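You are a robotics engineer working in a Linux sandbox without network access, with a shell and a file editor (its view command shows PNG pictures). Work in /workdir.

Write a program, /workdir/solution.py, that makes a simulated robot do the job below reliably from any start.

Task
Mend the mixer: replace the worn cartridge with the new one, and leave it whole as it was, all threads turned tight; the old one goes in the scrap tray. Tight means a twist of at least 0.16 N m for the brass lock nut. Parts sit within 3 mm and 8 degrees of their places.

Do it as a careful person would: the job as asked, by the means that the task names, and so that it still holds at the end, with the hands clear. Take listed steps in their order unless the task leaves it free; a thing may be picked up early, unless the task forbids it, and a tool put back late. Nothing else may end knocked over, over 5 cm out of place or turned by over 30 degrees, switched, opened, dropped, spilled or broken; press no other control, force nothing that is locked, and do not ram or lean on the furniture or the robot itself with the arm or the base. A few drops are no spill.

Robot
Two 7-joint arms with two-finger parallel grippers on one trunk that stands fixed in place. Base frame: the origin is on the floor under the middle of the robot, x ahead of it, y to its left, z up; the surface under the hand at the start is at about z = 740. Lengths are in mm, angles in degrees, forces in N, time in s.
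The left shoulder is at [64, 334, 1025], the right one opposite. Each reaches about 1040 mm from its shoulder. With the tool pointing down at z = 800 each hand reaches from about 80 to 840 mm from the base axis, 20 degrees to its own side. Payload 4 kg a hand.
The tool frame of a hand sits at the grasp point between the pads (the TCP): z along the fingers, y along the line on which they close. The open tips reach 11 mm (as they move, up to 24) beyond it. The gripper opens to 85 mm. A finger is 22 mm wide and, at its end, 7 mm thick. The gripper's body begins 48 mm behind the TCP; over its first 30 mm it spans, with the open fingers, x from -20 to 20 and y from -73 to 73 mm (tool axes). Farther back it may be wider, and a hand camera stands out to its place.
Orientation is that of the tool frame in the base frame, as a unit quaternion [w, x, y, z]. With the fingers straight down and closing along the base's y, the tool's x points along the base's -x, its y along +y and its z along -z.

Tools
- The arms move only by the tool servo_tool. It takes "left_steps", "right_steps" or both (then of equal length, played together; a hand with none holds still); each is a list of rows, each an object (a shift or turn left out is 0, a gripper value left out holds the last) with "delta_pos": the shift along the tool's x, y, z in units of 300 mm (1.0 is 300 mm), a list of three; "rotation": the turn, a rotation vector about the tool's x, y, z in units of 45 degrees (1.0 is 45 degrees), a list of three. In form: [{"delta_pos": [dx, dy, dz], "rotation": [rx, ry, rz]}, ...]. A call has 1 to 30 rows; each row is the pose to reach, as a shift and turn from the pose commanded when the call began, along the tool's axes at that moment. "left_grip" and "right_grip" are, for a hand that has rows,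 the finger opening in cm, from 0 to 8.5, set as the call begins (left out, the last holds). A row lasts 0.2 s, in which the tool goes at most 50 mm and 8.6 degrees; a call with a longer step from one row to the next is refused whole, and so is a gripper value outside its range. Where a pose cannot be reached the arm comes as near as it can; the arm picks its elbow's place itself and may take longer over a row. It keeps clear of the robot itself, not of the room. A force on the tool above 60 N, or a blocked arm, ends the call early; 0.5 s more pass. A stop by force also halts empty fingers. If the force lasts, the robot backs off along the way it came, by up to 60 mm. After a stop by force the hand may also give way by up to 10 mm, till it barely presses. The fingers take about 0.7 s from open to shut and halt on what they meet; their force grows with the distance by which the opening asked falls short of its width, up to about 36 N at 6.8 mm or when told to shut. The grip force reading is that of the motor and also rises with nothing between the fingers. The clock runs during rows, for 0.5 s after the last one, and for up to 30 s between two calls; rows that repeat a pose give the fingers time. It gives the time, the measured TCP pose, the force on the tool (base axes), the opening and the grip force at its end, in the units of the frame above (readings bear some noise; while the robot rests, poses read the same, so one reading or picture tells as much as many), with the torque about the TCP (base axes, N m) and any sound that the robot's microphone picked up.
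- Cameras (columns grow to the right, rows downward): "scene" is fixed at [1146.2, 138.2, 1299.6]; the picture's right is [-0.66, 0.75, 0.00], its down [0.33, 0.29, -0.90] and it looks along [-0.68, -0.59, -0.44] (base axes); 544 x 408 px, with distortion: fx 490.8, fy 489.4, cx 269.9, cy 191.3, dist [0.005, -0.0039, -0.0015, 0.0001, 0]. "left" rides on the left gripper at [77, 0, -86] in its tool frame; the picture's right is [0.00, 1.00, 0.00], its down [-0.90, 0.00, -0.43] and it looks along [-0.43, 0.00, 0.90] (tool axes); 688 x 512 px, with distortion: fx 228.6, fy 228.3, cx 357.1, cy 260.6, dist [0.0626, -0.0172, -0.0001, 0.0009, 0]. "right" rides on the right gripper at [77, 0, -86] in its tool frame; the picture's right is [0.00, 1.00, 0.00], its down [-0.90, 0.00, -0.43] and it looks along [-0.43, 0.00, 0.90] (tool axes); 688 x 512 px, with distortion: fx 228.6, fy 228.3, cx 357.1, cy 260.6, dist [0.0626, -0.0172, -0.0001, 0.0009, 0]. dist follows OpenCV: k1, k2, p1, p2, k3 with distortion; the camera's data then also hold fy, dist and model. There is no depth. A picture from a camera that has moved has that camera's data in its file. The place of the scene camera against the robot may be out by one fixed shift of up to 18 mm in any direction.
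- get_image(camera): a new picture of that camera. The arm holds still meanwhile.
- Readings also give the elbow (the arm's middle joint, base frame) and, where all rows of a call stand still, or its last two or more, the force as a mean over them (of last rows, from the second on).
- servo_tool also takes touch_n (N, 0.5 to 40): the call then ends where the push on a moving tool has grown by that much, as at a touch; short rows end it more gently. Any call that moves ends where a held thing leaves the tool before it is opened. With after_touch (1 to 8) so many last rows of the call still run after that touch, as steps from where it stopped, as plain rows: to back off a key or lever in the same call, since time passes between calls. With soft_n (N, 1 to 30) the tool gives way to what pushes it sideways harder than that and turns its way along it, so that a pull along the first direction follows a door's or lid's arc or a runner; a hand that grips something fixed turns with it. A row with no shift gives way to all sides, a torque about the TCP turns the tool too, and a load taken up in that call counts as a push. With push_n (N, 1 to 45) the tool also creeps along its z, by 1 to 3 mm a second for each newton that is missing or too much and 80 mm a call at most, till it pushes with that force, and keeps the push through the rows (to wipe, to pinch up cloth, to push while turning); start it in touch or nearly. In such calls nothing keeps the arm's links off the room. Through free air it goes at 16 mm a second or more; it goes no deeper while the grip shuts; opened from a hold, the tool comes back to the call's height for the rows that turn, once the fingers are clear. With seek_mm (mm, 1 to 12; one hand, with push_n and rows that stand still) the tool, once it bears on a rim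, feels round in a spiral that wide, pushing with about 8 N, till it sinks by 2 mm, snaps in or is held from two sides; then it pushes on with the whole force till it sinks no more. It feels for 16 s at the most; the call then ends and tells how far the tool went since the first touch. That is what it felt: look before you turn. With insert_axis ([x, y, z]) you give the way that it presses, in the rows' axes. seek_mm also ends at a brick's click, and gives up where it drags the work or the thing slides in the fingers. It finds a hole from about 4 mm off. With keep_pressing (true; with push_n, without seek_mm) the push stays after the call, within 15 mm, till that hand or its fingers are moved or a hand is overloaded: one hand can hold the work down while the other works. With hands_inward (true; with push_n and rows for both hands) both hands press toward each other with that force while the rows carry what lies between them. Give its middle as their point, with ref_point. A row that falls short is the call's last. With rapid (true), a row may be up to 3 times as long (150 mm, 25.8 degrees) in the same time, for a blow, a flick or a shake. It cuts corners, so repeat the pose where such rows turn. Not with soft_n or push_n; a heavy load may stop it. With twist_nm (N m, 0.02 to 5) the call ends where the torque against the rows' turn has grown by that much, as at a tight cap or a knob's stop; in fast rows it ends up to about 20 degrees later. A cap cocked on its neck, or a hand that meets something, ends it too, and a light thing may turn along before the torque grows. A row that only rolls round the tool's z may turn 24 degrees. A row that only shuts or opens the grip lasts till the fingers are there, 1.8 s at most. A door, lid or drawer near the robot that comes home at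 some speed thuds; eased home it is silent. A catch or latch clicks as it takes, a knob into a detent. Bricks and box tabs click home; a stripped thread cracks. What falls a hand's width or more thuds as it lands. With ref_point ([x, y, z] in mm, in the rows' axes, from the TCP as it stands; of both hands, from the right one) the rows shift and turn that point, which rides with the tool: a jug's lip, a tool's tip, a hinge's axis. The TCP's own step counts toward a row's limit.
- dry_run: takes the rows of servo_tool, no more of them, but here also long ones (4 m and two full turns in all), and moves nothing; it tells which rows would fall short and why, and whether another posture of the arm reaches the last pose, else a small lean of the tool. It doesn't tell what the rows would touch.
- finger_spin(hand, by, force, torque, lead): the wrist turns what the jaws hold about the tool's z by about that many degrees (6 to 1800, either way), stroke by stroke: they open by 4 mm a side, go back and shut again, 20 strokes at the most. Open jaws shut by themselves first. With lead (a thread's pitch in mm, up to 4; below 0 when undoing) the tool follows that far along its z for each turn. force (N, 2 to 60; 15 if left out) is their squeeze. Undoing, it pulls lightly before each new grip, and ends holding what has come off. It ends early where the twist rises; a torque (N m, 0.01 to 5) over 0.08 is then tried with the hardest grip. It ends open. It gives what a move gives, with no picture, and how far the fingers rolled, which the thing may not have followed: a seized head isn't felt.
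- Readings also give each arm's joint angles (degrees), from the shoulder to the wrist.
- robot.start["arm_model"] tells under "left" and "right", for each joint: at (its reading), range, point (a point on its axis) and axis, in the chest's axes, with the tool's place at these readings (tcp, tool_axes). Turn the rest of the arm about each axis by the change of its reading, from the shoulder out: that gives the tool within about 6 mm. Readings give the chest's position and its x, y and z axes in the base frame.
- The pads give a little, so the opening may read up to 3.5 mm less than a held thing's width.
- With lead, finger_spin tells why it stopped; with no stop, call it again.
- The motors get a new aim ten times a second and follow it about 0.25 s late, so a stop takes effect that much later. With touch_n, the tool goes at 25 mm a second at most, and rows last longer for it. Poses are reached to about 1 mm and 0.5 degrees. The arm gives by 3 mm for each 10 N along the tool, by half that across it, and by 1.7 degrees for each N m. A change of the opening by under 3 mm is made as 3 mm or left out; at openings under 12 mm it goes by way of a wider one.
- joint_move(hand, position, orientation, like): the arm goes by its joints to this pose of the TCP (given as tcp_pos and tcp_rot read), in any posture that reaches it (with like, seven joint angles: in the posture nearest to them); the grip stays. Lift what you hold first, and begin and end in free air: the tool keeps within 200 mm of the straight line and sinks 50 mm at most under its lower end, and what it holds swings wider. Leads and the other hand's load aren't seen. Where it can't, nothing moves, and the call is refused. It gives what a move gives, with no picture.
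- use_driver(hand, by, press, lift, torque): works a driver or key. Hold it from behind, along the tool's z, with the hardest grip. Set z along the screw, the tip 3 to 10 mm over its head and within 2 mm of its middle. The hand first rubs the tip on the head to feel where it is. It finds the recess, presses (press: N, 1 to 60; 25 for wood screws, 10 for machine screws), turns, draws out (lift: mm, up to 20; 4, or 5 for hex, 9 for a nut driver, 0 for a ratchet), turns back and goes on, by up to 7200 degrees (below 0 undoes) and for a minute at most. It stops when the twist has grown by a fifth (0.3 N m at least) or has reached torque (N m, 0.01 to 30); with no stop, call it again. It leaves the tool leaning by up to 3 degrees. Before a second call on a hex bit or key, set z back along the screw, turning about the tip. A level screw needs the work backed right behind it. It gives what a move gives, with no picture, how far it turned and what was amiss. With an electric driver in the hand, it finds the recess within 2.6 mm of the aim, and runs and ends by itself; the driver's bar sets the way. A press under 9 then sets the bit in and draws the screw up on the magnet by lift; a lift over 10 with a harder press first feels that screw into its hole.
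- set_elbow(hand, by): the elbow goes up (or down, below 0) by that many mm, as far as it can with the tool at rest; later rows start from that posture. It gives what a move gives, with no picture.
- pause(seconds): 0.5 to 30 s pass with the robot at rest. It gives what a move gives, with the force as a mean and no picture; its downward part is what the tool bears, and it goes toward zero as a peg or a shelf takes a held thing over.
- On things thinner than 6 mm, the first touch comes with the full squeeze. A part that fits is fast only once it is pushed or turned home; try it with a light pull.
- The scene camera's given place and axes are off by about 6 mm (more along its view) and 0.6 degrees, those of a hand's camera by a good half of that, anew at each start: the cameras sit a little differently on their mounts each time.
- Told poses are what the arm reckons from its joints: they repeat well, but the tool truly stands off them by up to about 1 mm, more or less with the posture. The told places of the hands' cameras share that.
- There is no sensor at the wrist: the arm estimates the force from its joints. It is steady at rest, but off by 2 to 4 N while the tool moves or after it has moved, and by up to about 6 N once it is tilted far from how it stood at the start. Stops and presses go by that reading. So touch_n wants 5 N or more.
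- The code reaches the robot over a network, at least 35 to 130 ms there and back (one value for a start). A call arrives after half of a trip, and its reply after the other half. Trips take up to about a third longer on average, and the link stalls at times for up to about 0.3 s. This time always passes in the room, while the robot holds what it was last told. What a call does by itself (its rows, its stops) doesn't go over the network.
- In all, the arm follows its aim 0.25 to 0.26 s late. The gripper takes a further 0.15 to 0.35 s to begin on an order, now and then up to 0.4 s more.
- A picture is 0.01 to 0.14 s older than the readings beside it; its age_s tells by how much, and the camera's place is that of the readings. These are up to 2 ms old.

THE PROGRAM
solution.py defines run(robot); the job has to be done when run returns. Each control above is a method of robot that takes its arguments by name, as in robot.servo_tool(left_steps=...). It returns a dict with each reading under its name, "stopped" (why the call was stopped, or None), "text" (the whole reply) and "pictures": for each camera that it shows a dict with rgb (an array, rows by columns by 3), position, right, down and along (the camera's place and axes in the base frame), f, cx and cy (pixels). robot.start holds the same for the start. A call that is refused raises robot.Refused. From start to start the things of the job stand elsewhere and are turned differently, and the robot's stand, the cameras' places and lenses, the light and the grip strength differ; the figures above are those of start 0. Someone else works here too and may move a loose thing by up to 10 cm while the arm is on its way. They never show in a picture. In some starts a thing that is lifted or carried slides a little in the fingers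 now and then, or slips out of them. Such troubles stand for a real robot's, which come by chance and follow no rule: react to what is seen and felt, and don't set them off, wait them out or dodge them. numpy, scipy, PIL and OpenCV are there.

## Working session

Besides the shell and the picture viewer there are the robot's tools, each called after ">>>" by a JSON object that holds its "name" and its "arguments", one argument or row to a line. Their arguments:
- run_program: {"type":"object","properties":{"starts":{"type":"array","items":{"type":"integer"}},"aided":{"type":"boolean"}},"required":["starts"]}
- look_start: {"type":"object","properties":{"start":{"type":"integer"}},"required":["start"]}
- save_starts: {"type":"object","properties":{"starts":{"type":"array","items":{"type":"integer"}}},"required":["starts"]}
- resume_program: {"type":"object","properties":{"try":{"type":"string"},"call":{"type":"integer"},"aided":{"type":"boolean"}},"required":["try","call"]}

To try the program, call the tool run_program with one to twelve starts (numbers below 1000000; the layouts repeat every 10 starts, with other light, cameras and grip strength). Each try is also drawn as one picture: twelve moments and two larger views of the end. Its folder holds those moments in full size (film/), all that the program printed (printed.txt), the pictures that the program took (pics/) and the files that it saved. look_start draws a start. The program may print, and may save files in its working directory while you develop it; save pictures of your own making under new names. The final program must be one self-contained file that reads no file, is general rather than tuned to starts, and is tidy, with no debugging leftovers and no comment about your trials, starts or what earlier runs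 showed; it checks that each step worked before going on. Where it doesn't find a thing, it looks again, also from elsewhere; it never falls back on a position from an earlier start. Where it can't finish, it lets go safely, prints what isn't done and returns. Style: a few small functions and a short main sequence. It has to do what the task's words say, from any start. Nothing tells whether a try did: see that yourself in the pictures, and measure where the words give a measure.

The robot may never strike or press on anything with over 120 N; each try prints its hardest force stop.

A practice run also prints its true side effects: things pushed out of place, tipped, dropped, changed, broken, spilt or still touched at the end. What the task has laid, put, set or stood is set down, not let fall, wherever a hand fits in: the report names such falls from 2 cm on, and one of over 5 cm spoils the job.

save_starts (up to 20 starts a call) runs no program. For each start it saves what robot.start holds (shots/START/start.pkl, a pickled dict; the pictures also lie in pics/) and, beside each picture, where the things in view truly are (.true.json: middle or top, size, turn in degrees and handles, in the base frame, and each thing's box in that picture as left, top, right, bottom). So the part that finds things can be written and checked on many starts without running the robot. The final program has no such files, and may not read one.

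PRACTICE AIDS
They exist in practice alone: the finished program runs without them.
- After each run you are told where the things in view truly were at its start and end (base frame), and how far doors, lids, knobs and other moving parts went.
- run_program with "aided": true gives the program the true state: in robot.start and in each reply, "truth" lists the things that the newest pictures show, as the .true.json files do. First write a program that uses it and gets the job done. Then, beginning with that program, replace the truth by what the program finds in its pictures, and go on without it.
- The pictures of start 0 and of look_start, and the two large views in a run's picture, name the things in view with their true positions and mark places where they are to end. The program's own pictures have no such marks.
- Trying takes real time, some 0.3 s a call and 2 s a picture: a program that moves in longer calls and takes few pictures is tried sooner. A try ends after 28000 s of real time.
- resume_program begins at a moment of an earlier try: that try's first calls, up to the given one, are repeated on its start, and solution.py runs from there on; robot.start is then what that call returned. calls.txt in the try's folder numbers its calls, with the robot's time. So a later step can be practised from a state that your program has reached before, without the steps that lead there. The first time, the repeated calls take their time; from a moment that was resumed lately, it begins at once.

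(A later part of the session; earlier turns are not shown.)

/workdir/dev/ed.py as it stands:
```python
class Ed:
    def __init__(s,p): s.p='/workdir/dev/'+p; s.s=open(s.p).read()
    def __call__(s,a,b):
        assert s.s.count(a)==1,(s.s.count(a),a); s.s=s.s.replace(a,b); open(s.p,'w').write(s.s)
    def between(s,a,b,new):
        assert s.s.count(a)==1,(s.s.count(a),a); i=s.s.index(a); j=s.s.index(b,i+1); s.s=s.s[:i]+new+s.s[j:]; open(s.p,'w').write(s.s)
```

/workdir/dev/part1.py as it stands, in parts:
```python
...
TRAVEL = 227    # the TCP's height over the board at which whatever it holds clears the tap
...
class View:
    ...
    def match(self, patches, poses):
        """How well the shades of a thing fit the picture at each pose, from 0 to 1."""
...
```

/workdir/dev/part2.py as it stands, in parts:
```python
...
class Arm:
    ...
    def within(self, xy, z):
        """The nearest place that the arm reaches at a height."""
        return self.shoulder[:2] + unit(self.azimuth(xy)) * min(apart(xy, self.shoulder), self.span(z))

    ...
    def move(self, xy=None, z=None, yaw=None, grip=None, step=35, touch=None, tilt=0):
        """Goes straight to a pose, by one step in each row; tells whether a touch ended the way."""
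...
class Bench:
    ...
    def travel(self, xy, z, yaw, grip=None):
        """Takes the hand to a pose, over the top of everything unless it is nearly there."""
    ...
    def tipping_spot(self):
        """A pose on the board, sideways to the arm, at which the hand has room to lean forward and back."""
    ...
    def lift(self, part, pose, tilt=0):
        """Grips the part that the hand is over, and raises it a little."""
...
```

```bash
cd /workdir; for s in 20 21 22 24 25 26 27 29; do echo "== $s"; grep -h "INJECT\|Trying\|Given\|^===\|TRUE.*tilt\|lean_away<\|swing_over<.*-45\|roll_clear<.*feel\|tipping_spot" runs/051_start$s/printed.txt | grep -v "TRUE \(new\|mixer\|blue\|scrap\|red\)" | awk '/INJECT/{f=1} f' | cut -c1-105 | sed 's/^ *//' | head -42; done
```

```text
== 20
INJECT shroud 26
Trying again: the shroud was dropped.
TRUE chrome shroud [686.0, -199.0, 777.0] yaw 150.0 tilt 90 [746.0, 808.0]
. tipping_spot [ 597.7 -510.1  751.  -128. ] r 565 tw 250 room 7 (3.0s)
TRUE chrome shroud [573.0, -447.0, 775.0] yaw 130.0 tilt 0 [751.0, 799.0]
TRUE chrome shroud [694.0, -148.0, 775.0] yaw 144.0 tilt 0 [751.0, 799.0]
=== [242] step 4 after call 108: take_off lock nut
INJECT lock nut 15
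Trying again: the lock nut was dropped.
TRUE thrust ring [673.0, -347.0, 887.0] yaw -135.0 tilt 0 [883.0, 892.0]
TRUE brass lock nut [650.0, -405.0, 784.0] yaw -97.0 tilt 0 [763.0, 805.0]
[358.9] lean_away<pick r [ 650.  -403.2  977.3] yaw 59.8 tilt -33 F [-0.2  0.5  0.7] T 0.00 open 70.9 J [
. tipping_spot [ 597.7 -510.1  751.  -128. ] r 565 tw 250 room 7 (2.9s)
Trying again: the right hand did not get where it was sent.
TRUE brass lock nut [591.0, -511.0, 772.0] yaw -112.0 tilt 0 [751.0, 793.0]
=== [409] step 5 after call 175: take_off thrust ring
TRUE thrust ring [553.0, -299.0, 755.0] yaw 45.0 tilt 0 [751.0, 760.0]
=== [439] step 6 after call 190: take worn cartridge
INJECT worn cartridge 30
Trying again: the worn cartridge was dropped.
TRUE worn cartridge [594.0, -372.0, 808.0] yaw -135.0 tilt 0 [763.0, 854.0]
=== [497] step 7 after call 217: scrap worn cartridge
TRUE worn cartridge [463.0, -520.0, 851.0] yaw -135.0 tilt 0 [806.0, 897.0]
TRUE worn cartridge [468.0, -513.0, 800.0] yaw -135.0 tilt 0 [755.0, 846.0]
== 21
INJECT shroud 25
Trying again: the shroud was dropped.
TRUE chrome shroud [405.0, 170.0, 778.0] yaw -90.0 tilt 90 [751.0, 804.0]
TRUE thrust ring [521.0, 180.0, 887.0] yaw -90.0 tilt 0 [883.0, 892.0]
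TRUE chrome shroud [405.0, 154.0, 778.0] yaw -90.0 tilt 90 [741.0, 814.0]
TRUE chrome shroud [405.0, 136.0, 778.0] yaw -90.0 tilt 90 [745.0, 810.0]
. tipping_spot [398.3 444.9 750.5 108. ] r 355 tw 90 room 20 (4.4s)
TRUE chrome shroud [399.0, 446.0, 775.0] yaw -83.0 tilt 180 [751.0, 799.0]
. tipping_spot [398.3 444.9 750.5 108. ] r 355 tw 90 room 20 (4.0s)
TRUE chrome shroud [395.0, 446.0, 778.0] yaw -162.0 tilt 90 [745.0, 810.0]
. tipping_spot [398.3 444.9 750.5 108. ] r 355 tw 90 room 20 (3.8s)
TRUE chrome shroud [399.0, 446.0, 775.0] yaw 96.0 tilt 0 [751.0, 799.0]
TRUE chrome shroud [392.0, 161.0, 775.0] yaw 96.0 tilt 0 [751.0, 799.0]
=== [396] step 4 after call 168: take_off lock nut
TRUE brass lock nut [431.0, 412.0, 772.0] yaw -100.0 tilt 0 [751.0, 793.0]
=== [485] step 5 after call 203: take_off thrust ring
INJECT thrust ring 33
Trying again: the thrust ring was dropped.
TRUE thrust ring [1083.0, 570.0, 757.0] yaw -144.0 tilt 90 [735.0, 779.0]
Given up: the thrust ring was not found on the board within reach.
== 22
INJECT lever 4
Trying again: the lever was dropped.
TRUE tap lever [523.0, 261.0, 849.0] yaw 93.0 tilt 156 [812.0, 886.0]
TRUE brass lock nut [521.0, 180.0, 875.0] yaw -90.0 tilt 0 [854.0, 896.0]
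TRUE worn cartridge [521.0, 180.0, 872.0] yaw -90.0 tilt 0 [827.0, 918.0]
TRUE thrust ring [521.0, 180.0, 887.0] yaw -90.0 tilt 0 [883.0, 892.0]
Given up: the lever was not found on the board within reach.
== 24
INJECT lever 15
Trying again: the lever was dropped.
TRUE tap lever [604.0, 252.0, 763.0] yaw 88.0 tilt 180 [751.0, 776.0]
TRUE brass lock nut [521.0, 180.0, 875.0] yaw -90.0 tilt 0 [854.0, 896.0]
TRUE worn cartridge [521.0, 180.0, 872.0] yaw -90.0 tilt 0 [827.0, 918.0]
. tipping_spot [403.2 309.9 750.7  86. ] r 340 tw 90 room 20 (4.4s)
[160.7] swing_over<tip_over l [402.1 300.5 813.1] yaw 86.6 tilt 52 F [-2.5 -1.8  4.2] T -0.04 open 41.6 J
TRUE tap lever [407.0, 266.0, 763.0] yaw 97.0 tilt 0 [751.0, 776.0]
TRUE tap lever [403.0, 300.0, 763.0] yaw -92.0 tilt 0 [751.0, 776.0]
=== [234] step 3 after call 101: take_off shroud
TRUE chrome shroud [391.0, 161.0, 775.0] yaw -90.0 tilt 0 [751.0, 799.0]
=== [267] step 4 after call 116: take_off lock nut
INJECT lock nut 35
Trying again: the lock nut was dropped.
TRUE thrust ring [521.0, 181.0, 887.0] yaw -90.0 tilt 0 [883.0, 892.0]
TRUE brass lock nut [470.0, 128.0, 784.0] yaw -68.0 tilt 0 [763.0, 805.0]
TRUE brass lock nut [412.0, 72.0, 772.0] yaw -68.0 tilt 0 [751.0, 793.0]
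=== [408] step 5 after call 174: take_off thrust ring
TRUE thrust ring [583.0, 31.0, 755.0] yaw -90.0 tilt 0 [751.0, 760.0]
=== [434] step 6 after call 188: take worn cartridge
INJECT worn cartridge 8
Trying again: the worn cartridge was dropped.
TRUE thrust ring [586.0, 30.0, 755.0] yaw -89.0 tilt 0 [751.0, 760.0]
TRUE worn cartridge [539.0, -5.0, 769.0] yaw 67.0 tilt 90 [749.0, 788.0]
TRUE worn cartridge [549.0, 16.0, 769.0] yaw 67.0 tilt 90 [750.0, 787.0]
Trying again: the worn cartridge is not in the fingers.
TRUE worn cartridge [487.0, 43.0, 769.0] yaw 68.0 tilt 90 [748.0, 789.0]
. tipping_spot [383.5 449.9 750.7 110. ] r 340 tw 90 room 20 (3.6s)
TRUE worn cartridge [386.0, 442.0, 796.0] yaw 9.0 tilt 0 [751.0, 842.0]
=== [629] step 7 after call 269: scrap worn cartridge
TRUE worn cartridge [509.0, -105.0, 850.0] yaw 9.0 tilt 0 [804.0, 896.0]
TRUE worn cartridge [500.0, -119.0, 850.0] yaw 9.0 tilt 0 [804.0, 895.0]
TRUE worn cartridge [501.0, -119.0, 800.0] yaw 9.0 tilt 0 [755.0, 846.0]
== 25
INJECT lever 7
Trying again: the lever was dropped.
TRUE tap lever [461.0, 199.0, 763.0] yaw 71.0 tilt 0 [751.0, 776.0]
TRUE brass lock nut [621.0, 80.0, 875.0] yaw -90.0 tilt 0 [854.0, 896.0]
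TRUE worn cartridge [621.0, 80.0, 872.0] yaw -90.0 tilt 0 [827.0, 918.0]
TRUE tap lever [498.0, 231.0, 763.0] yaw -87.0 tilt 0 [751.0, 776.0]
=== [132] step 3 after call 65: take_off shroud
INJECT shroud 36
Trying again: the shroud was dropped.
TRUE chrome shroud [492.0, 75.0, 778.0] yaw -74.0 tilt 90 [742.0, 813.0]
TRUE thrust ring [621.0, 80.0, 887.0] yaw -90.0 tilt 0 [883.0, 892.0]
. tipping_spot [500.5 381.3 750.2  96. ] r 445 tw 90 room 20 (2.9s)
TRUE chrome shroud [500.0, 380.0, 775.0] yaw 39.0 tilt 180 [751.0, 799.0]
. tipping_spot [500.5 381.3 750.2  96. ] r 445 tw 90 room 20 (3.5s)
TRUE chrome shroud [505.0, 382.0, 778.0] yaw -174.0 tilt 90 [742.0, 813.0]
. tipping_spot [500.5 381.3 750.2  96. ] r 445 tw 90 room 20 (3.0s)
TRUE chrome shroud [501.0, 383.0, 775.0] yaw -28.0 tilt 0 [751.0, 799.0]
. tipping_spot [500.5 381.3 750.2  96. ] r 445 tw 90 room 20 (3.0s)
TRUE chrome shroud [507.0, 382.0, 778.0] yaw -174.0 tilt 90 [740.0, 815.0]
. tipping_spot [500.5 381.3 750.2  96. ] r 445 tw 90 room 20 (3.2s)
TRUE chrome shroud [501.0, 383.0, 775.0] yaw 40.0 tilt 180 [751.0, 799.0]
. tipping_spot [500.5 381.3 750.2  96. ] r 445 tw 90 room 20 (3.1s)
TRUE chrome shroud [509.0, 383.0, 778.0] yaw -174.0 tilt 90 [743.0, 812.0]
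. tipping_spot [500.5 381.3 750.2  96. ] r 445 tw 90 room 20 (2.9s)
TRUE chrome shroud [501.0, 382.0, 775.0] yaw -6.0 tilt 0 [751.0, 799.0]
. tipping_spot [500.5 381.3 750.2  96. ] r 445 tw 90 room 20 (2.7s)
TRUE chrome shroud [502.0, 382.0, 778.0] yaw -174.0 tilt 90 [747.0, 808.0]
. tipping_spot [500.5 381.3 750.2  96. ] r 445 tw 90 room 20 (2.8s)
TRUE chrome shroud [501.0, 382.0, 775.0] yaw 16.0 tilt 180 [751.0, 799.0]
. tipping_spot [500.5 381.3 750.2  96. ] r 445 tw 90 room 20 (3.0s)
TRUE chrome shroud [506.0, 383.0, 778.0] yaw -174.0 tilt 90 [749.0, 806.0]
Trying again: the shroud is not in the fingers.
TRUE chrome shroud [506.0, 373.0, 778.0] yaw 173.0 tilt 90 [748.0, 808.0]
. tipping_spot [500.5 381.3 750.2  96. ] r 445 tw 90 room 20 (2.9s)
TRUE chrome shroud [501.0, 381.0, 775.0] yaw -163.0 tilt 0 [751.0, 799.0]
TRUE chrome shroud [491.0, 101.0, 775.0] yaw -164.0 tilt 0 [751.0, 799.0]
=== [871] step 4 after call 381: take_off lock nut
INJECT lock nut 5
Trying again: the lock nut was dropped.
TRUE brass lock nut [510.0, 22.0, 772.0] yaw 170.0 tilt 180 [751.0, 793.0]
TRUE chrome shroud [481.0, 97.0, 775.0] yaw -178.0 tilt 0 [751.0, 799.0]
. tipping_spot [500.5 381.3 750.2  96. ] r 445 tw 90 room 20 (2.5s)
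== 26
INJECT shroud 20
Trying again: the shroud was dropped.
TRUE chrome shroud [525.0, -524.0, 787.0] yaw -135.0 tilt 0 [763.0, 811.0]
TRUE thrust ring [566.0, -454.0, 887.0] yaw -135.0 tilt 0 [883.0, 892.0]
TRUE chrome shroud [488.0, -603.0, 775.0] yaw -135.0 tilt 0 [751.0, 799.0]
=== [201] step 4 after call 87: take_off lock nut
INJECT lock nut 25
Trying again: the lock nut was dropped.
TRUE brass lock nut [295.0, -224.0, 21.0] yaw -161.0 tilt 180 [0.0, 42.0]
Given up: the lock nut was not found on the board within reach.
== 27
INJECT shroud 18
Trying again: the shroud was dropped.
TRUE chrome shroud [110.0, 38.0, 166.0] yaw -63.0 tilt 90 [129.0, 203.0]
TRUE thrust ring [621.0, 80.0, 887.0] yaw -90.0 tilt 0 [883.0, 892.0]
Given up: the shroud was not found on the board within reach.
== 29
INJECT lever 19
Trying again: the lever was dropped.
TRUE tap lever [668.0, -229.0, 763.0] yaw 29.0 tilt 180 [751.0, 776.0]
TRUE brass lock nut [672.0, -347.0, 875.0] yaw -135.0 tilt 0 [854.0, 896.0]
TRUE worn cartridge [672.0, -348.0, 872.0] yaw -135.0 tilt 0 [827.0, 918.0]
TRUE thrust ring [672.0, -348.0, 887.0] yaw -135.0 tilt 0 [883.0, 892.0]
[201.1] lean_away<pick r [ 700.4 -211.1  978.4] yaw 179.0 tilt 52 F [ 1.2 -1.9 -2. ] T 0.06 open 64.8 J [
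. tipping_spot [ 496.7 -587.9  751.2 -140. ] r 505 tw 250 room 8 (2.9s)
Trying again: the right hand did not get where it was sent.
TRUE tap lever [495.0, -614.0, 763.0] yaw 68.0 tilt 180 [751.0, 776.0]
Trying again: the right hand did not get where it was sent.
Trying again: the right hand did not get where it was sent.
Given up: the right hand did not get where it was sent.
```

```bash
cd /workdir; f() { grep -v "\. search\|\. fit" $1 | grep -v "TRUE \(new\|mixer\|blue\|scrap\|red\)" | cut -c1-190; }; f runs/051_start25/printed.txt | awk '/step 5/{f=1} f' | head -70; echo; f runs/051_start29/printed.txt | awk '/lean_away</{f=1} f' | head -60; echo;  f runs/051_start20/printed.txt | awk '/lean_away</{f=1} f' | head -24
```

```text
=== [1107] step 5 after call 482: scrap worn cartridge
[1110.1] rise<travel l [550.2 332.5 978. ] yaw -32.4 F [ 0.7 -2.4  0.4] T -0.16 open 70.8 J [  39   44   76   84  -43   85 -111]   
[1115.0] travel<view_tap l [599.6 156.7 977.5] yaw 161.6 F [-1.5  1.1 -1.2] T -0.09 open 54.9 J [ 34  40  34  66 -22  80  15] {'left_grip': 5.5}  
[1117.6] travel<view_tap l [620.4  82.3 977.2] yaw 90.5 F [-0.7 -0.5  0.5] T -0.07 open 54.9 J [ 31  46  17  51 -13  84  72] {'left_grip': 5.5}  
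[1117.6] look v050_view_tap_lift_off
[1120.0] lift_off<lift_off l [619.8  81.9 956.9] yaw 90.5 F [ 0.2 -0.2  1.5] T 0.05 open 54.9 J [ 31  46  17  54 -12  82  72]   
[1123.3] lift_off<lift_off l [620.1  81.9 892.8] yaw 90.5 F [0.3 0.3 1.7] T -0.01 open 54.9 J [ 31  49  16  60 -12  72  73] {'touch_n': 10}  
[1125.0] grasp<lift_off l [620.3  81.8 893.1] yaw 90.5 F [ 0.2 -0.2  1.8] T -0.01 open 34.7 J [ 31  49  16  61 -12  72  73] {'left_grip': 0.0}  
[1127.5] lift_off<lift_off l [620.   81.6 977.6] yaw 90.6 F [-2.2 -0.8  1.7] T -0.22 open 34.7 J [ 31  46  17  51 -12  85  72]   
[1129.7] travel<hover l [467.3 -69.4 977.8] yaw 90.4 F [-0.9  0.1  0.3] T -0.15 open 34.7 J [ 53  39  18  64 -11  78  53]   
[1131.3] travel<hover l [468.  -69.5 869.8] yaw 90.4 F [-1.3 -0.1 -1. ] T -0.16 open 34.7 J [ 52  44  15  74 -12  63  54]   
        TRUE thrust ring [468.0, -70.0, 864.0] yaw -90.0 tilt 0 [860.0, 869.0]
        TRUE worn cartridge [468.0, -71.0, 849.0] yaw -90.0 tilt 0 [803.0, 895.0]
[1131.3] look v051_inspect_locate
      . spot scrap tray [459.3 -71.6 750.2   6. ] 0.85 ERR [-0.7  4.4 -0.8] tilt 0.0 (1.4s)
[1133.9] travel<set_down l [459.  -71.1 851.4] yaw 90.4 F [-1.2  0.2  0.3] T -0.09 open 34.7 J [ 54  45  16  77 -13  60  54]   
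[1136.5] feel<new l [459.4 -72.3 821.2] yaw 90.4 F [-0.9  0.6  1.9] T -0.02 open 34.7 J [ 53  48  15  78 -14  56  54] {'touch_n': 6.5} STOP row 10 (left hand): TOUCH 
      . feel -0.0 
[1137.7] release<set_down l [459.1 -71.2 821.1] yaw 90.4 F [-0.4 -0.4  0.2] T -0.03 open 54.9 J [ 53  47  15  78 -14  56  54] {'left_grip': 5.5}  
[1139.0] set_down<scrap l [459.6 -71.9 890.7] yaw 90.4 F [ 0.  -1.1 -0.2] T -0.24 open 54.9 J [ 53  43  16  74 -12  65  53]   
[1140.0] travel<hover l [459.4 -71.1 890. ] yaw 90.4 F [-0.1 -1.1  0.1] T -0.23 open 58.0 J [ 53  43  16  74 -12  65  53] {'left_grip': 5.7}  
        TRUE thrust ring [459.0, -73.0, 815.0] yaw -90.0 tilt 0 [811.0, 820.0]
        TRUE worn cartridge [459.0, -73.0, 800.0] yaw -90.0 tilt 0 [755.0, 846.0]
[1140.0] look v052_inspect_locate
      . spot worn cartridge [458.9 -72.6 754.2  91.1] 0.95 ERR [-0.1  0.4 -0.8] tilt 0.0 (1.6s)
The mixer is mended.
[1143.2] rise<switch l [459.7 -71.  977. ] yaw 90.4 F [ 0.3 -1.2  1.6] T -0.14 open 58.0 J [ 54  38  17  65 -11  78  52]   
[1147.1] rest<switch l [ 337.4  453.9 1110.7] yaw 100.0 F [-0.5 -0.8  0.3] T -0.19 open 84.8 J [ 17  -3  39  97   2  86 102] {'left_grip': 8.5}  
                                                                                                                                                                                              

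[201.1] lean_away<pick r [ 700.4 -211.1  978.4] yaw 179.0 tilt 52 F [ 1.2 -1.9 -2. ] T 0.06 open 64.8 J [ 38  30  30 109  -3  -5 -16]   
[207.7] <genexpr><lift r [ 688.  -211.4  835.8] yaw 179.2 tilt 52 F [ 0.2 -1.7 -2.2] T 0.10 open 64.8 J [ 34  47  24 116  -6 -29 -19] {'touch_n': 10}  
[209.1] <genexpr><lift r [ 687.5 -211.   821.2] yaw 179.2 tilt 52 F [ 0.3 -1.1  0.9] T 0.05 open 64.8 J [ 34  49  24 116  -6 -31 -20] {'touch_n': 10}  
[211.6] <genexpr><lift r [ 687.8 -210.7  782.2] yaw 179.5 tilt 52 F [-0.9 -1.6  6.5] T 0.02 open 65.6 J [ 34  55  23 115  -8 -36 -21] {'touch_n': 10}  
[213.5] grasp<lift r [ 689.2 -211.7  784.5] yaw 178.9 tilt 53 F [-0.8 -3.1 10.1] T 0.12 open 41.6 J [ 33  55  22 116  -8 -36 -21] {'right_grip': 0.0}  
[214.9] lift<set_aside r [ 687.2 -210.9  807.1] yaw 179.2 tilt 51 F [ 2.1 -1.  -1.3] T -0.04 open 41.6 J [ 33  50  22 116  -6 -32 -20]   
[217.4] set_aside<pick r [ 686.9 -211.6  978.2] yaw 179.2 tilt 52 F [ 0.5 -1.8 -2.1] T 0.14 open 41.6 J [ 40  29  31 112  -6  -7 -13]   
      . tipping_spot [ 496.7 -587.9  751.2 -140. ] r 505 tw 250 room 8 (2.9s)
[224.2] set_aside<pick r [ 496.9 -588.6  976.1] yaw -140.7 tilt 52 F [ 0.2  0.3 -1.2] T -0.10 open 41.6 J [-66  36 -10  94 130 -69 -56]   
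[226.0] set_aside<pick r [ 497.2 -588.5  835.8] yaw -140.1 tilt 52 F [ 1.5 -0.5 -1.6] T 0.00 open 41.6 J [-67  51 -13  98 126 -55 -40]   
[229.6] feel<new r [ 497.7 -588.7  784.5] yaw -139.9 tilt 52 F [0.9 0.2 0.7] T -0.03 open 41.6 J [-67  57 -12  98 124 -52 -35] {'touch_n': 6.5} STOP row 15 (right hand): TOUCH 
      . feel 7.3 
[230.8] release<set_aside r [ 497.7 -588.7  784.4] yaw -139.9 tilt 52 F [ 1.2  0.2 -0.1] T -0.03 open 62.1 J [-67  57 -12  98 124 -52 -35] {'right_grip': 6.2}  
[232.8] set_aside<pick r [ 496.9 -588.4  978. ] yaw -139.9 tilt 52 F [ 0.9 -1.5 -2.5] T 0.12 open 61.6 J [-65  36 -10  94 130 -69 -56]   
[234.9] rise<travel r [ 497.4 -588.   978.2] yaw -139.9 F [-1.4 -0.3 -1.8] T -0.05 open 61.6 J [ -21   30   16   80  172  -71 -103]   
[239.0] travel<hover r [ 494.8 -587.7  976.6] yaw 100.9 F [ 0.8  0.  -1.8] T 0.06 open 64.8 J [   5   72  116   81  105 -117 -175] {'right_grip': 6.4}  ['right hand out of reach, approached 
[239.7] travel<hover r [ 493.6 -587.9  976.8] yaw 100.4 F [ 0.  -0.4 -0.3] T 0.04 open 64.8 J [   5   72  116   82  105 -117 -176] {'right_grip': 6.4}  ['right hand out of reach, approached 
[240.5] travel<hover r [ 493.  -587.8  975.4] yaw 100.4 F [ 0.6 -1.3 -2.3] T 0.05 open 64.8 J [   5   72  116   82  105 -117 -175]   ['right hand out of reach, approached as far as the arm c
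Trying again: the right hand did not get where it was sent.
[241.3] release r [ 493.  -587.9  975.3] yaw 100.4 F [ 0.6 -1.3 -2.2] T 0.06 open 64.8 J [   5   72  116   82  105 -117 -175] {'right_grip': 6.4799999999999995}  
[242.2]  r [ 491.7 -588.7  978.6] yaw 100.4 F [ 0.9 -1.5 -2.1] T -0.01 open 64.8 J [   5   72  116   82  106 -117 -175]   
[247.2] travel<hover r [ 496.4 -587.9  978.6] yaw -98.2 F [-0.1 -0.4 -2. ] T -0.08 open 64.8 J [  7  46  76  81 135 -86 -32] {'right_grip': 6.4}  
[248.6] travel<hover r [ 497.1 -588.3  978.3] yaw -75.0 F [ 0.5  0.  -1.9] T 0.11 open 64.8 J [  6  44  70  81 139 -84 -11] {'right_grip': 6.4}  
[250.3] travel<hover r [ 496.9 -588.3  821.1] yaw -75.0 F [ 1.6 -2.3 -2.9] T 0.00 open 64.8 J [  4  55  63  93 127 -66  -3]   
        TRUE tap lever [495.0, -614.0, 763.0] yaw 68.0 tilt 180 [751.0, 776.0]
[250.3] look v031_inspect_locate
      . spot lever-lying [ 509.4 -578.1  751.2   69.8] 0.91 ERR [0.2 0.6 0.2] tilt 180.0 yaw -178.2 (2.0s)
[254.4] rise<travel r [ 496.7 -588.3  978.6] yaw -75.0 F [ 2.2 -0.8 -2.4] T -0.05 open 64.8 J [  6  44  71  81 139 -84 -11]   
[259.4] travel<hover r [ 509.1 -578.   978.3] yaw 119.8 F [ 0.4 -0.7 -2. ] T 0.02 open 64.8 J [   9   62  101   79  116 -104 -164] {'right_grip': 6.4}  
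[261.1] travel<hover r [ 509.5 -578.1  820.9] yaw 119.9 F [ 1.9 -0.7 -1.8] T 0.05 open 64.8 J [  11   75   93   92  105  -92 -158]   
[261.1] look v032_inspect_locate
      . spot lever-lying [ 509.9 -579.9  751.2   66. ] 0.83 ERR [ 0.7 -1.1  0.2] tilt 180.0 yaw 178.0 (2.1s)
[265.3] rise<travel r [ 509.4 -578.9  978.5] yaw 119.9 F [ 1.3 -0.6 -1.8] T 0.01 open 64.8 J [   9   62  101   79  116 -104 -164]   
[266.7] travel<pick r [ 509.1 -579.   977.8] yaw 104.0 F [ 0.2 -1.7 -2.5] T 0.06 open 64.8 J [   6   72  115   79  105 -117 -176]   ['right hand out of reach, approached as far as the arm ca
[267.4] travel<pick r [ 508.3 -578.6  977.6] yaw 104.0 F [-0.1 -0.8 -2.2] T 0.08 open 64.8 J [   6   72  115   79  105 -117 -175]   ['right hand out of reach, approached as far as the arm ca
[274.0] <genexpr><lift r [ 509.3 -578.7  835.3] yaw 104.0 F [-0.4 -1.4 -0.7] T 0.09 open 64.8 J [  10   78   98   91  103  -98 -173] {'touch_n': 10}  
[275.0] <genexpr><lift r [ 509.8 -579.5  829.8] yaw 100.4 F [ 1.7 -0.7 -2. ] T 0.05 open 64.8 J [   8   88  112   91   92 -111 -176] {'touch_n': 10}  ['right hand out of reach, approached as
[275.8] <genexpr><lift r [ 509.5 -578.6  829.8] yaw 100.4 F [ 1.3 -1.1 -2.2] T -0.08 open 64.8 J [   8   88  112   91   92 -111 -176] {'touch_n': 10}  ['right hand out of reach, approached a
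[276.5] <genexpr><lift r [ 509.6 -578.7  829.9] yaw 100.4 F [ 1.3 -1.1 -2.3] T -0.08 open 64.8 J [   8   88  112   91   92 -111 -176] {'touch_n': 10}  ['right hand out of reach, approached a
[277.3] <genexpr><lift r [ 509.5 -578.6  829.8] yaw 100.4 F [ 1.3 -1.1 -2.2] T -0.08 open 64.8 J [   8   88  112   91   92 -111 -176] {'touch_n': 10}  ['right hand out of reach, approached a
[278.1] <genexpr><lift r [ 509.5 -578.7  829.8] yaw 100.4 F [ 1.3 -1.1 -2.3] T -0.07 open 64.8 J [   8   88  112   91   92 -111 -176] {'touch_n': 10}  ['right hand out of reach, approached a
[278.9] <genexpr><lift r [ 509.5 -578.6  829.8] yaw 100.4 F [ 1.3 -1.1 -2.3] T -0.07 open 64.8 J [   8   88  112   91   92 -111 -176] {'touch_n': 10}  ['right hand out of reach, approached a
[279.6] <genexpr><lift r [ 509.5 -578.6  829.8] yaw 100.4 F [ 1.3 -1.1 -2.3] T -0.07 open 64.8 J [   8   88  112   91   92 -111 -176] {'touch_n': 10}  ['right hand out of reach, approached a
Trying again: the right hand did not get where it was sent.
[280.4] release r [ 509.5 -578.7  829.8] yaw 100.4 F [ 1.3 -1.2 -2.3] T -0.07 open 64.8 J [   8   88  112   91   92 -111 -176] {'right_grip': 6.4799999999999995}  
[282.3]  r [ 508.4 -579.5  889.7] yaw 100.4 F [ 3.2 -1.9 -0.9] T -0.02 open 64.8 J [   6   85  118   88   95 -118 -176]   
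[283.3] rise<travel r [ 507.1 -578.9  919.4] yaw 100.9 F [ 1.5 -2.4 -2.9] T 0.01 open 64.8 J [   6   80  117   86   98 -117 -175]   ['right hand out of reach, approached as far as the arm ca
Trying again: the right hand did not get where it was sent.
[284.1] release r [ 507.2 -579.   919.1] yaw 100.9 F [ 1.5 -2.4 -2.8] T 0.01 open 64.8 J [   6   80  117   86   98 -117 -175] {'right_grip': 6.4799999999999995}  
[285.2]  r [ 505.3 -579.3  938.3] yaw 100.9 F [-0.7 -0.5 -1.8] T 0.00 open 64.8 J [   6   78  118   84  100 -118 -176]   ['right hand out of reach, approached as far as the arm can: row 3 (r
Given up: the right hand did not get where it was sent.
Not done: take_off lever.
Not done: take_off shroud.
Not done: take_off lock nut.
Not done: take_off thrust ring.
Not done: take worn cartridge.
Not done: scrap worn cartridge.
Not done: put_on new cartridge.
Not done: put_on thrust ring.
Not done: put_on lock nut.

[358.9] lean_away<pick r [ 650.  -403.2  977.3] yaw 59.8 tilt -33 F [-0.2  0.5  0.7] T 0.00 open 70.9 J [-36  40 -23  74 -20  63 -93]   
[365.0] <genexpr><lift r [ 645.6 -410.3  847.8] yaw 59.8 tilt -33 F [-1.4 -0.1  1.4] T -0.13 open 70.9 J [-38  50 -24  82 -20  48 -84] {'touch_n': 10}  
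[367.8] <genexpr><lift r [ 646.2 -410.8  798.3] yaw 59.8 tilt -33 F [-0.8  1.1  0.6] T -0.11 open 70.9 J [-37  55 -23  83 -21  42 -81] {'touch_n': 10}  
[369.6] grasp<lift r [ 646.3 -411.1  799.7] yaw 59.9 tilt -33 F [-1.5  2.1  2.1] T -0.33 open 47.7 J [-37  55 -23  83 -21  42 -81] {'right_grip': 0.0}  
[371.0] lift<set_aside r [ 646.  -411.1  828.6] yaw 59.9 tilt -33 F [-1.4 -0.5 -1.2] T -0.28 open 47.7 J [-38  52 -24  83 -20  45 -83]   
[373.4] set_aside<pick r [ 646.3 -410.7  977.9] yaw 59.9 tilt -33 F [-0.7 -0.1 -2.7] T -0.17 open 47.7 J [-37  40 -24  74 -19  63 -93]   
      . tipping_spot [ 597.7 -510.1  751.  -128. ] r 565 tw 250 room 7 (2.9s)
[378.4] set_aside<pick r [ 629.5 -441.3  977.2] yaw 114.8 tilt -33 F [-1.1  0.  -1.2] T -0.07 open 47.7 J [-27  66 -31  19   2 117 -56]   ['right hand out of reach, approached as far as the 
Trying again: the right hand did not get where it was sent.
[379.4]  r [ 629.4 -441.5  978.8] yaw 114.8 tilt -33 F [-1.2 -0.2 -1.8] T -0.08 open 47.7 J [-27  66 -31  19   2 117 -57]   
      . free_spot lock nut [ 603.6 -497.9  751.    45. ] 
[381.5] rise<travel r [ 629.7 -442.5  979.1] yaw 115.0 F [-1.2  0.7 -3.1] T -0.02 open 47.7 J [-22  42 -24  60  16  80 -63]   
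[384.0] travel<set_down r [ 604.1 -497.8  978.2] yaw 45.3 F [-0.4  0.4 -2.8] T -0.05 open 47.7 J [ -21   39   -8   64    5   78 -121]   
[385.8] travel<set_down r [ 603.1 -498.1  818.6] yaw 45.4 F [-0.9 -1.1 -2.2] T 0.06 open 47.7 J [ -21   48   -7   77    6   55 -122]   
[388.0] feel<new r [ 603.6 -498.3  798.5] yaw 45.0 F [-1.  -1.7 -0.9] T 0.03 open 47.7 J [ -21   50   -7   78    7   53 -123] {'touch_n': 6.5} STOP row 8 (right hand): TOUCH 
      . feel 9.5 
[389.4] release<set_down r [ 603.6 -498.3  798.6] yaw 45.0 F [-1.  -1.6 -0.8] T 0.03 open 68.0 J [ -21   50   -7   78    7   53 -123] {'right_grip': 6.8}  
[390.5] set_down<park r [ 603.2 -498.1  838.4] yaw 45.0 F [-0.7 -0.6 -2.7] T -0.10 open 68.0 J [ -21   47   -7   76    6   58 -122]   
[392.3] rise<travel r [ 604.1 -498.   977.9] yaw 45.0 F [-1.3  0.1 -1.2] T 0.06 open 68.0 J [ -21   39   -8   63    5   78 -121]   
[396.6] travel<hover r [ 604.1 -498.   977.6] yaw -175.1 F [-1.2 -0.2 -1.3] T 0.10 open 70.9 J [-35  44 -39  63  26  81   5] {'right_grip': 7.0}  
[398.2] travel<hover r [ 603.  -497.7  837.3] yaw -174.6 F [-1.2 -0.1 -1.7] T -0.04 open 70.9 J [-35  52 -36  75  31  63   1]   
        TRUE brass lock nut [591.0, -511.0, 772.0] yaw -112.0 tilt 0 [751.0, 793.0]
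[398.2] look v025_inspect_locate
      . spot lock nut [ 591.5 -510.5  751.  -164.5] 1.00 ERR [0.5 0.5 0. ] tilt 0.0 (1.3s)
```

```bash
cd /workdir; grep -A9 "TRUE chrome shroud \[501.0, 38[23].0, 775.0\] yaw -\(28\|6\)" runs/051_start25/printed.txt | cut -c1-200
```

```text
        TRUE chrome shroud [501.0, 383.0, 775.0] yaw -28.0 tilt 0 [751.0, 799.0]
[335.3] look v025_inspect_locate
      . search shroud r150 [ 502.5  383.3  750.2 -101.8] 0.68 ERR [ 1.5  0.3 -0.8] tilt 0.0 
      . fit shroud [ 500.4  384.8  750.2 -101.8] from [ 502.5  383.3  750.2 -101.8] c 0.82 ERR [-0.6  1.8 -0.8] tilt 0.0 
      . search shroud-lying r150 [498.5 387.3 750.2  96. ] 0.87 ERR [-2.5  4.3 -0.8] tilt 0.0 
      . fit shroud-lying [498.6 388.4 750.2  91. ] from [498.5 387.3 750.2  96. ] c 0.42 ERR [-2.4  5.4 -0.8] tilt 0.0 
      . search shroud-upturned r150 [ 500.5  385.3  750.2 -103.7] 0.99 ERR [-0.5  2.3 -0.8] tilt 0.0 
      . fit shroud-upturned [ 501.2  387.3  750.2 -103.7] from [ 500.5  385.3  750.2 -103.7] c 0.58 ERR [ 0.2  4.3 -0.8] tilt 0.0 
      . spot shroud-upturned [ 501.2  387.3  750.2 -103.7] 0.93 ERR [ 0.2  4.3 -0.8] tilt 0.0 (1.6s)
[338.4] travel<pick l [501.  387.1 843.5] yaw -89.4 F [-2.  -1.8  0.1] T -0.16 open 73.6 J [  5  33  18 104 -14  45 -70]   
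--
        TRUE chrome shroud [501.0, 382.0, 775.0] yaw -6.0 tilt 0 [751.0, 799.0]
[568.7] look v032_inspect_locate
      . search shroud r150 [ 502.5  381.3  750.2 -101.2] 0.67 ERR [ 1.5 -0.7 -0.8] tilt 0.0 
      . fit shroud [ 500.4  383.7  750.2 -101.2] from [ 502.5  381.3  750.2 -101.2] c 0.81 ERR [-0.6  1.7 -0.8] tilt 0.0 
      . search shroud-lying r150 [502.5 383.3 750.2 171. ] 0.87 ERR [ 1.5  1.3 -0.8] tilt 0.0 
      . fit shroud-lying [500.6 388.4 750.2 156.5] from [502.5 383.3 750.2 171. ] c 0.41 ERR [-0.4  6.4 -0.8] tilt 0.0 
      . search shroud-upturned r150 [ 500.5  385.3  750.2 -103.4] 0.99 ERR [-0.5  3.3 -0.8] tilt 0.0 
      . fit shroud-upturned [ 501.2  386.1  750.2 -103.4] from [ 500.5  385.3  750.2 -103.4] c 0.57 ERR [ 0.2  4.1 -0.8] tilt 0.0 
      . spot shroud-upturned [ 501.2  386.1  750.2 -103.4] 0.93 ERR [ 0.2  4.1 -0.8] tilt 0.0 (1.4s)
[571.5] travel<pick l [501.2 386.  842.5] yaw -89.4 F [-1.9 -0.7  0.5] T -0.05 open 73.6 J [  3  33  15 104 -12  44 -72]   
```

```bash
cd /workdir/dev; python - <<'EOF'
from ed import Ed
e=Ed('part2.py')
e('''        arm, tilt = self.arm, self.arm.aim_tilt
        self.lift(part, pose, tilt)
        arm.move(z=self.floor + TRAVEL, step=20, tilt=tilt)
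        pose = self.tipping_spot()
        arm.move(pose, yaw=pose[3], tilt=tilt)
        arm.move(z=self.floor + part.hold + 60, tilt=tilt)
''','''        arm, tilt, high = self.arm, self.arm.aim_tilt, self.floor + TRAVEL + 40
        self.lift(part, pose, tilt)
        arm.move(z=self.floor + TRAVEL, step=20, tilt=tilt)
        arm.move(arm.within(arm.aim, high), high)
        pose = self.tipping_spot()
        self.travel(pose, high, pose[3])
        arm.move(pose, self.floor + part.hold + 60, tilt=tilt)
''')
EOF
cd ..; ls runs/051_start25/v02[2-9]*.png; python - <<'EOF'
import cv2,numpy as np,glob
ims=[cv2.imread(glob.glob(f'/workdir/runs/051_start25/v0{k}*.png')[0]) for k in (21,23,25,27,28,32)]
cv2.imwrite('/tmp/a.png',np.vstack([np.hstack([cv2.resize(i[170:350,260:460],None,fx=2.5,fy=2.5,interpolation=cv2.INTER_CUBIC) for i in ims[k:k+3]]) for k in (0,3)]))
EOF
grep "spot shroud\|look v0[23]" runs/051_start25/printed.txt | cut -c1-120 | head -40
```

```text
runs/051_start25/v022_inspect_locate.png
runs/051_start25/v023_inspect_locate.png
runs/051_start25/v024_inspect_locate.png
runs/051_start25/v025_inspect_locate.png
runs/051_start25/v026_inspect_locate.png
runs/051_start25/v027_inspect_locate.png
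runs/051_start25/v028_inspect_locate.png
runs/051_start25/v029_inspect_locate.png
      . free_spot shroud [490.6 102.1 750.2  90.6] 
[155.3] look v020_view_tap_lift_off
[169.2] look v021_locate_pick
      . spot shroud-lying [492.7  80.2 750.2  13.6] 0.79 ERR [0.7 5.2 8.2] tilt 90.0 (3.2s)
[174.0] look v022_inspect_locate
      . spot shroud-lying [492.7  78.4 750.2  15.3] 0.91 ERR [0.7 3.4 8.2] tilt 90.0 (1.7s)
[230.6] look v023_inspect_locate
      . spot shroud-upturned [ 498.9  381.9  750.2 -104.2] 0.82 ERR [-1.1  1.9 -0.8] tilt 180.0 (1.6s)
[278.9] look v024_inspect_locate
      . spot shroud-lying [506.9 383.1 750.2  97.9] 0.84 ERR [1.9 1.1 8.2] tilt 90.0 (1.6s)
[335.3] look v025_inspect_locate
      . spot shroud-upturned [ 501.2  387.3  750.2 -103.7] 0.93 ERR [ 0.2  4.3 -0.8] tilt 0.0 (1.6s)
[383.6] look v026_inspect_locate
      . spot shroud-lying [509.9 384.9 750.2  98.8] 0.84 ERR [ 2.9  2.9 10.2] tilt 90.0 (1.4s)
[390.5] look v027_inspect_locate
      . spot shroud-lying [507.2 384.2 750.2  95.3] 0.86 ERR [ 0.2  2.2 10.2] tilt 90.0 (1.4s)
[447.7] look v028_inspect_locate
      . spot shroud-upturned [ 499.7  384.5  750.2 -103.3] 0.84 ERR [-1.3  1.5 -0.8] tilt 180.0 (1.4s)
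[496.0] look v029_inspect_locate
      . spot shroud-lying [503.8 382.7 750.2  93.8] 0.84 ERR [-5.2 -0.3  7.2] tilt 90.0 (1.5s)
[503.0] look v030_inspect_locate
      . spot shroud-lying [509.3 383.1 750.2  95.6] 0.83 ERR [0.3 0.1 7.2] tilt 90.0 (1.6s)
[511.9] look v031_inspect_locate
      . spot shroud-lying [509.6 380.8 750.2  93. ] 0.85 ERR [ 0.6 -2.2  7.2] tilt 90.0 (1.7s)
[568.7] look v032_inspect_locate
      . spot shroud-upturned [ 501.2  386.1  750.2 -103.4] 0.93 ERR [ 0.2  4.1 -0.8] tilt 0.0 (1.4s)
[615.8] look v033_inspect_locate
      . spot shroud-lying [504.5 385.  750.2  98.3] 0.83 ERR [2.5 3.  3.2] tilt 90.0 (1.3s)
[622.6] look v034_inspect_locate
      . spot shroud-lying [501.1 384.1 750.2  96.3] 0.86 ERR [-0.9  2.1  3.2] tilt 90.0 (1.1s)
[679.5] look v035_inspect_locate
      . spot shroud-upturned [ 500.   383.5  750.2 -102.7] 0.84 ERR [-1.   1.5 -0.8] tilt 180.0 (1.4s)
[727.1] look v036_inspect_locate
      . spot shroud-lying [500.6 382.4 750.2  94. ] 0.84 ERR [-5.4 -0.6  1.2] tilt 90.0 (1.3s)
[734.0] look v037_inspect_locate
      . spot shroud-lying [506.3 382.3 750.2  95.5] 0.82 ERR [ 0.3 -0.7  1.2] tilt 90.0 (1.4s)
[742.7] look v038_inspect_locate
      . spot shroud-lying [498.5 374.1 750.2  -6.4] 0.85 ERR [-7.5 -8.9  1.2] tilt 90.0 (1.5s)
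[772.1] look v039_inspect_locate
      . spot shroud-lying [507.2 373.1 750.2  81.1] 0.82 ERR [1.2 0.1 2.2] tilt 90.0 (1.4s)
```

View /tmp/a.png

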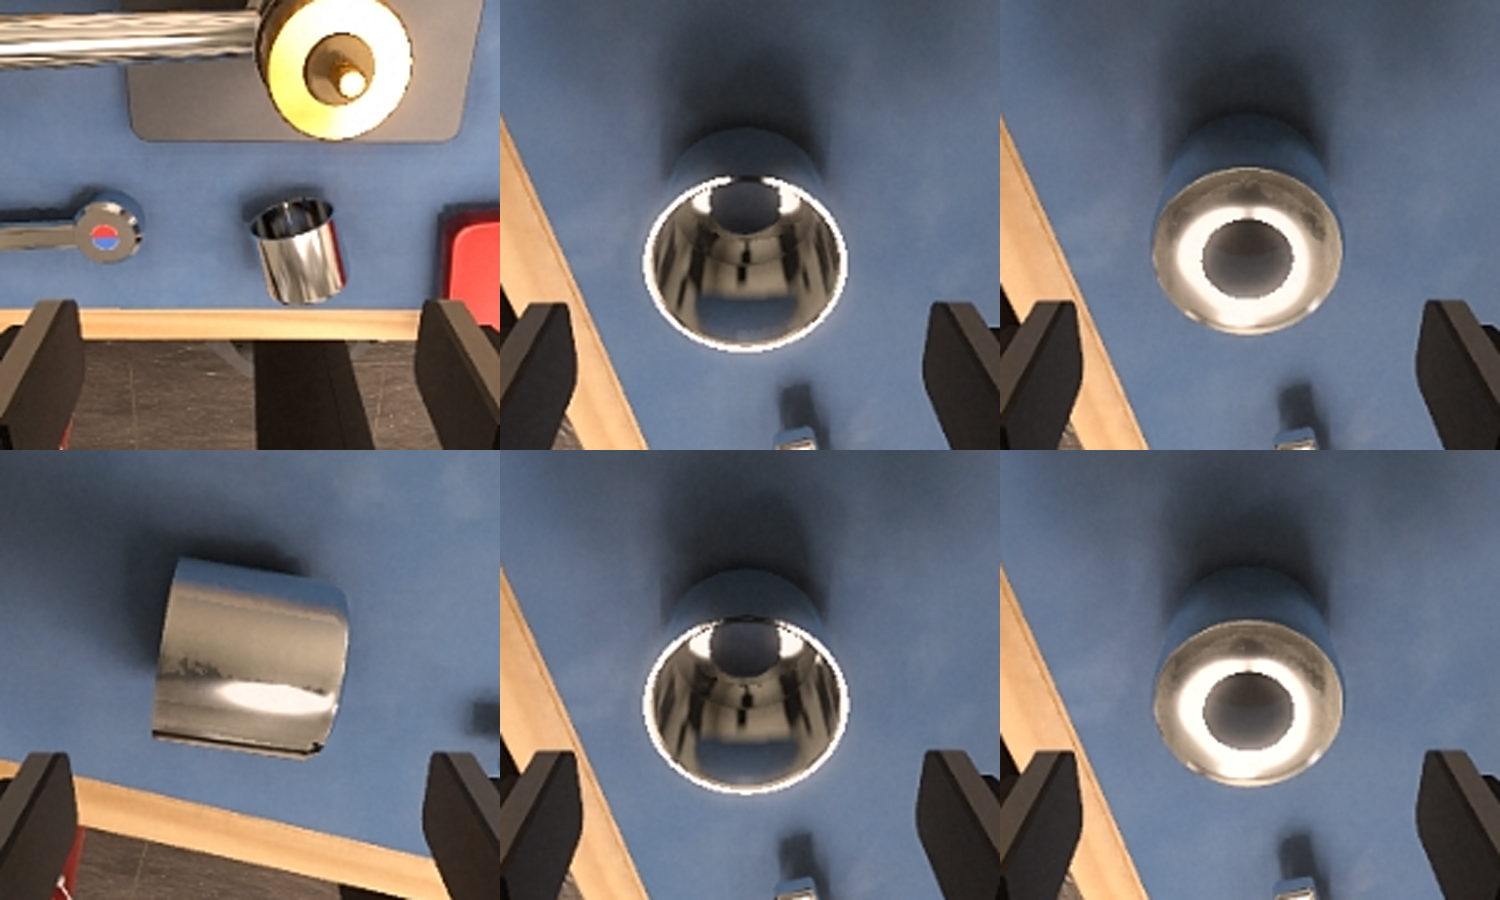

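```bash
cd /workdir; cat > dev/u5.py <<'EOF'
import re,glob,numpy as np,collections
G=[]
for f in sorted(glob.glob('/workdir/runs/0[3-5]*/printed.txt')):
    c=[];look=''
    for l in open(f):
        if ' look ' in l: c=[];look=l.split()[-1]
        m=re.match(r'\s+\. search (.*?)(-lying|-upturned)? r\d+ (\[.*?\]) (\S+) ERR \[\s*(\S+)\s+(\S+).*tilt (\S+)',l)
        if m: last=(m[1],m[2] or '',float(m[4]),float(m[7]))
        m=re.match(r'\s+\. fit (.*?)(-lying|-upturned)? \[(.*?)\] from .*? c (\S+) ERR \[\s*(\S+)\s+(\S+)',l)
        if m and 'inspect' in look and last[0]==m[1]: c.append((*last,float(m[4]),np.hypot(float(m[5]),float(m[6].strip(']')))))
        if '. spot' in l and c: G.append((f[14:26],look[:4],c)); c=[]
for w in (1,1.5,2,3):
    bad=[]
    for f,look,c in G:
        name,tilt=c[0][0],c[0][3]
        if name in('lever','scrap tray') or len(c)<2: continue
        true='' if tilt<20 else '-upturned' if tilt>160 else '-lying'
        if not any(x[1]==true and x[5]<25 for x in c): continue
        b=max(c,key=lambda x:x[2]-0.06*bool(x[1])+w*x[4])
        if b[1]!=true: bad.append((f,look,name,true,[(x[1],x[2],x[4]) for x in c]))
    print(w,len(G),len(bad))
    if w in(1,2): print(*bad,sep='\n')
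EOF
python dev/u5.py
```

```text
1 769 7
('031_start63/', 'v027', 'lock nut', '-lying', [('', 0.92, 0.53), ('-lying', 0.87, 0.51), ('-upturned', 0.62, 0.5)])
('037_start62/', 'v026', 'new cartridge', '-lying', [('', 0.92, 0.48), ('-lying', 0.85, 0.38)])
('037_start62/', 'v028', 'new cartridge', '-lying', [('', 1.0, 0.49), ('-lying', 0.92, 0.46)])
('037_start62/', 'v030', 'new cartridge', '-lying', [('', 0.82, 0.53), ('-lying', 0.9, 0.49)])
('037_start62/', 'v031', 'new cartridge', '-lying', [('', 0.9, 0.55), ('-lying', 0.84, 0.52)])
('051_start25/', 'v025', 'shroud', '', [('', 0.68, 0.82), ('-lying', 0.87, 0.42), ('-upturned', 0.99, 0.58)])
('051_start25/', 'v032', 'shroud', '', [('', 0.67, 0.81), ('-lying', 0.87, 0.41), ('-upturned', 0.99, 0.57)])
1.5 769 5
2 769 6
('031_start63/', 'v027', 'lock nut', '-lying', [('', 0.92, 0.53), ('-lying', 0.87, 0.51), ('-upturned', 0.62, 0.5)])
('037_start62/', 'v026', 'new cartridge', '-lying', [('', 0.92, 0.48), ('-lying', 0.85, 0.38)])
('037_start62/', 'v028', 'new cartridge', '-lying', [('', 1.0, 0.49), ('-lying', 0.92, 0.46)])
('037_start62/', 'v030', 'new cartridge', '-lying', [('', 0.82, 0.53), ('-lying', 0.9, 0.49)])
('037_start62/', 'v031', 'new cartridge', '-lying', [('', 0.9, 0.55), ('-lying', 0.84, 0.52)])
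('037_start68/', 'v056', 'new cartridge', '-lying', [('', 0.66, 0.4), ('-lying', 0.84, 0.33)])
3 769 9
```

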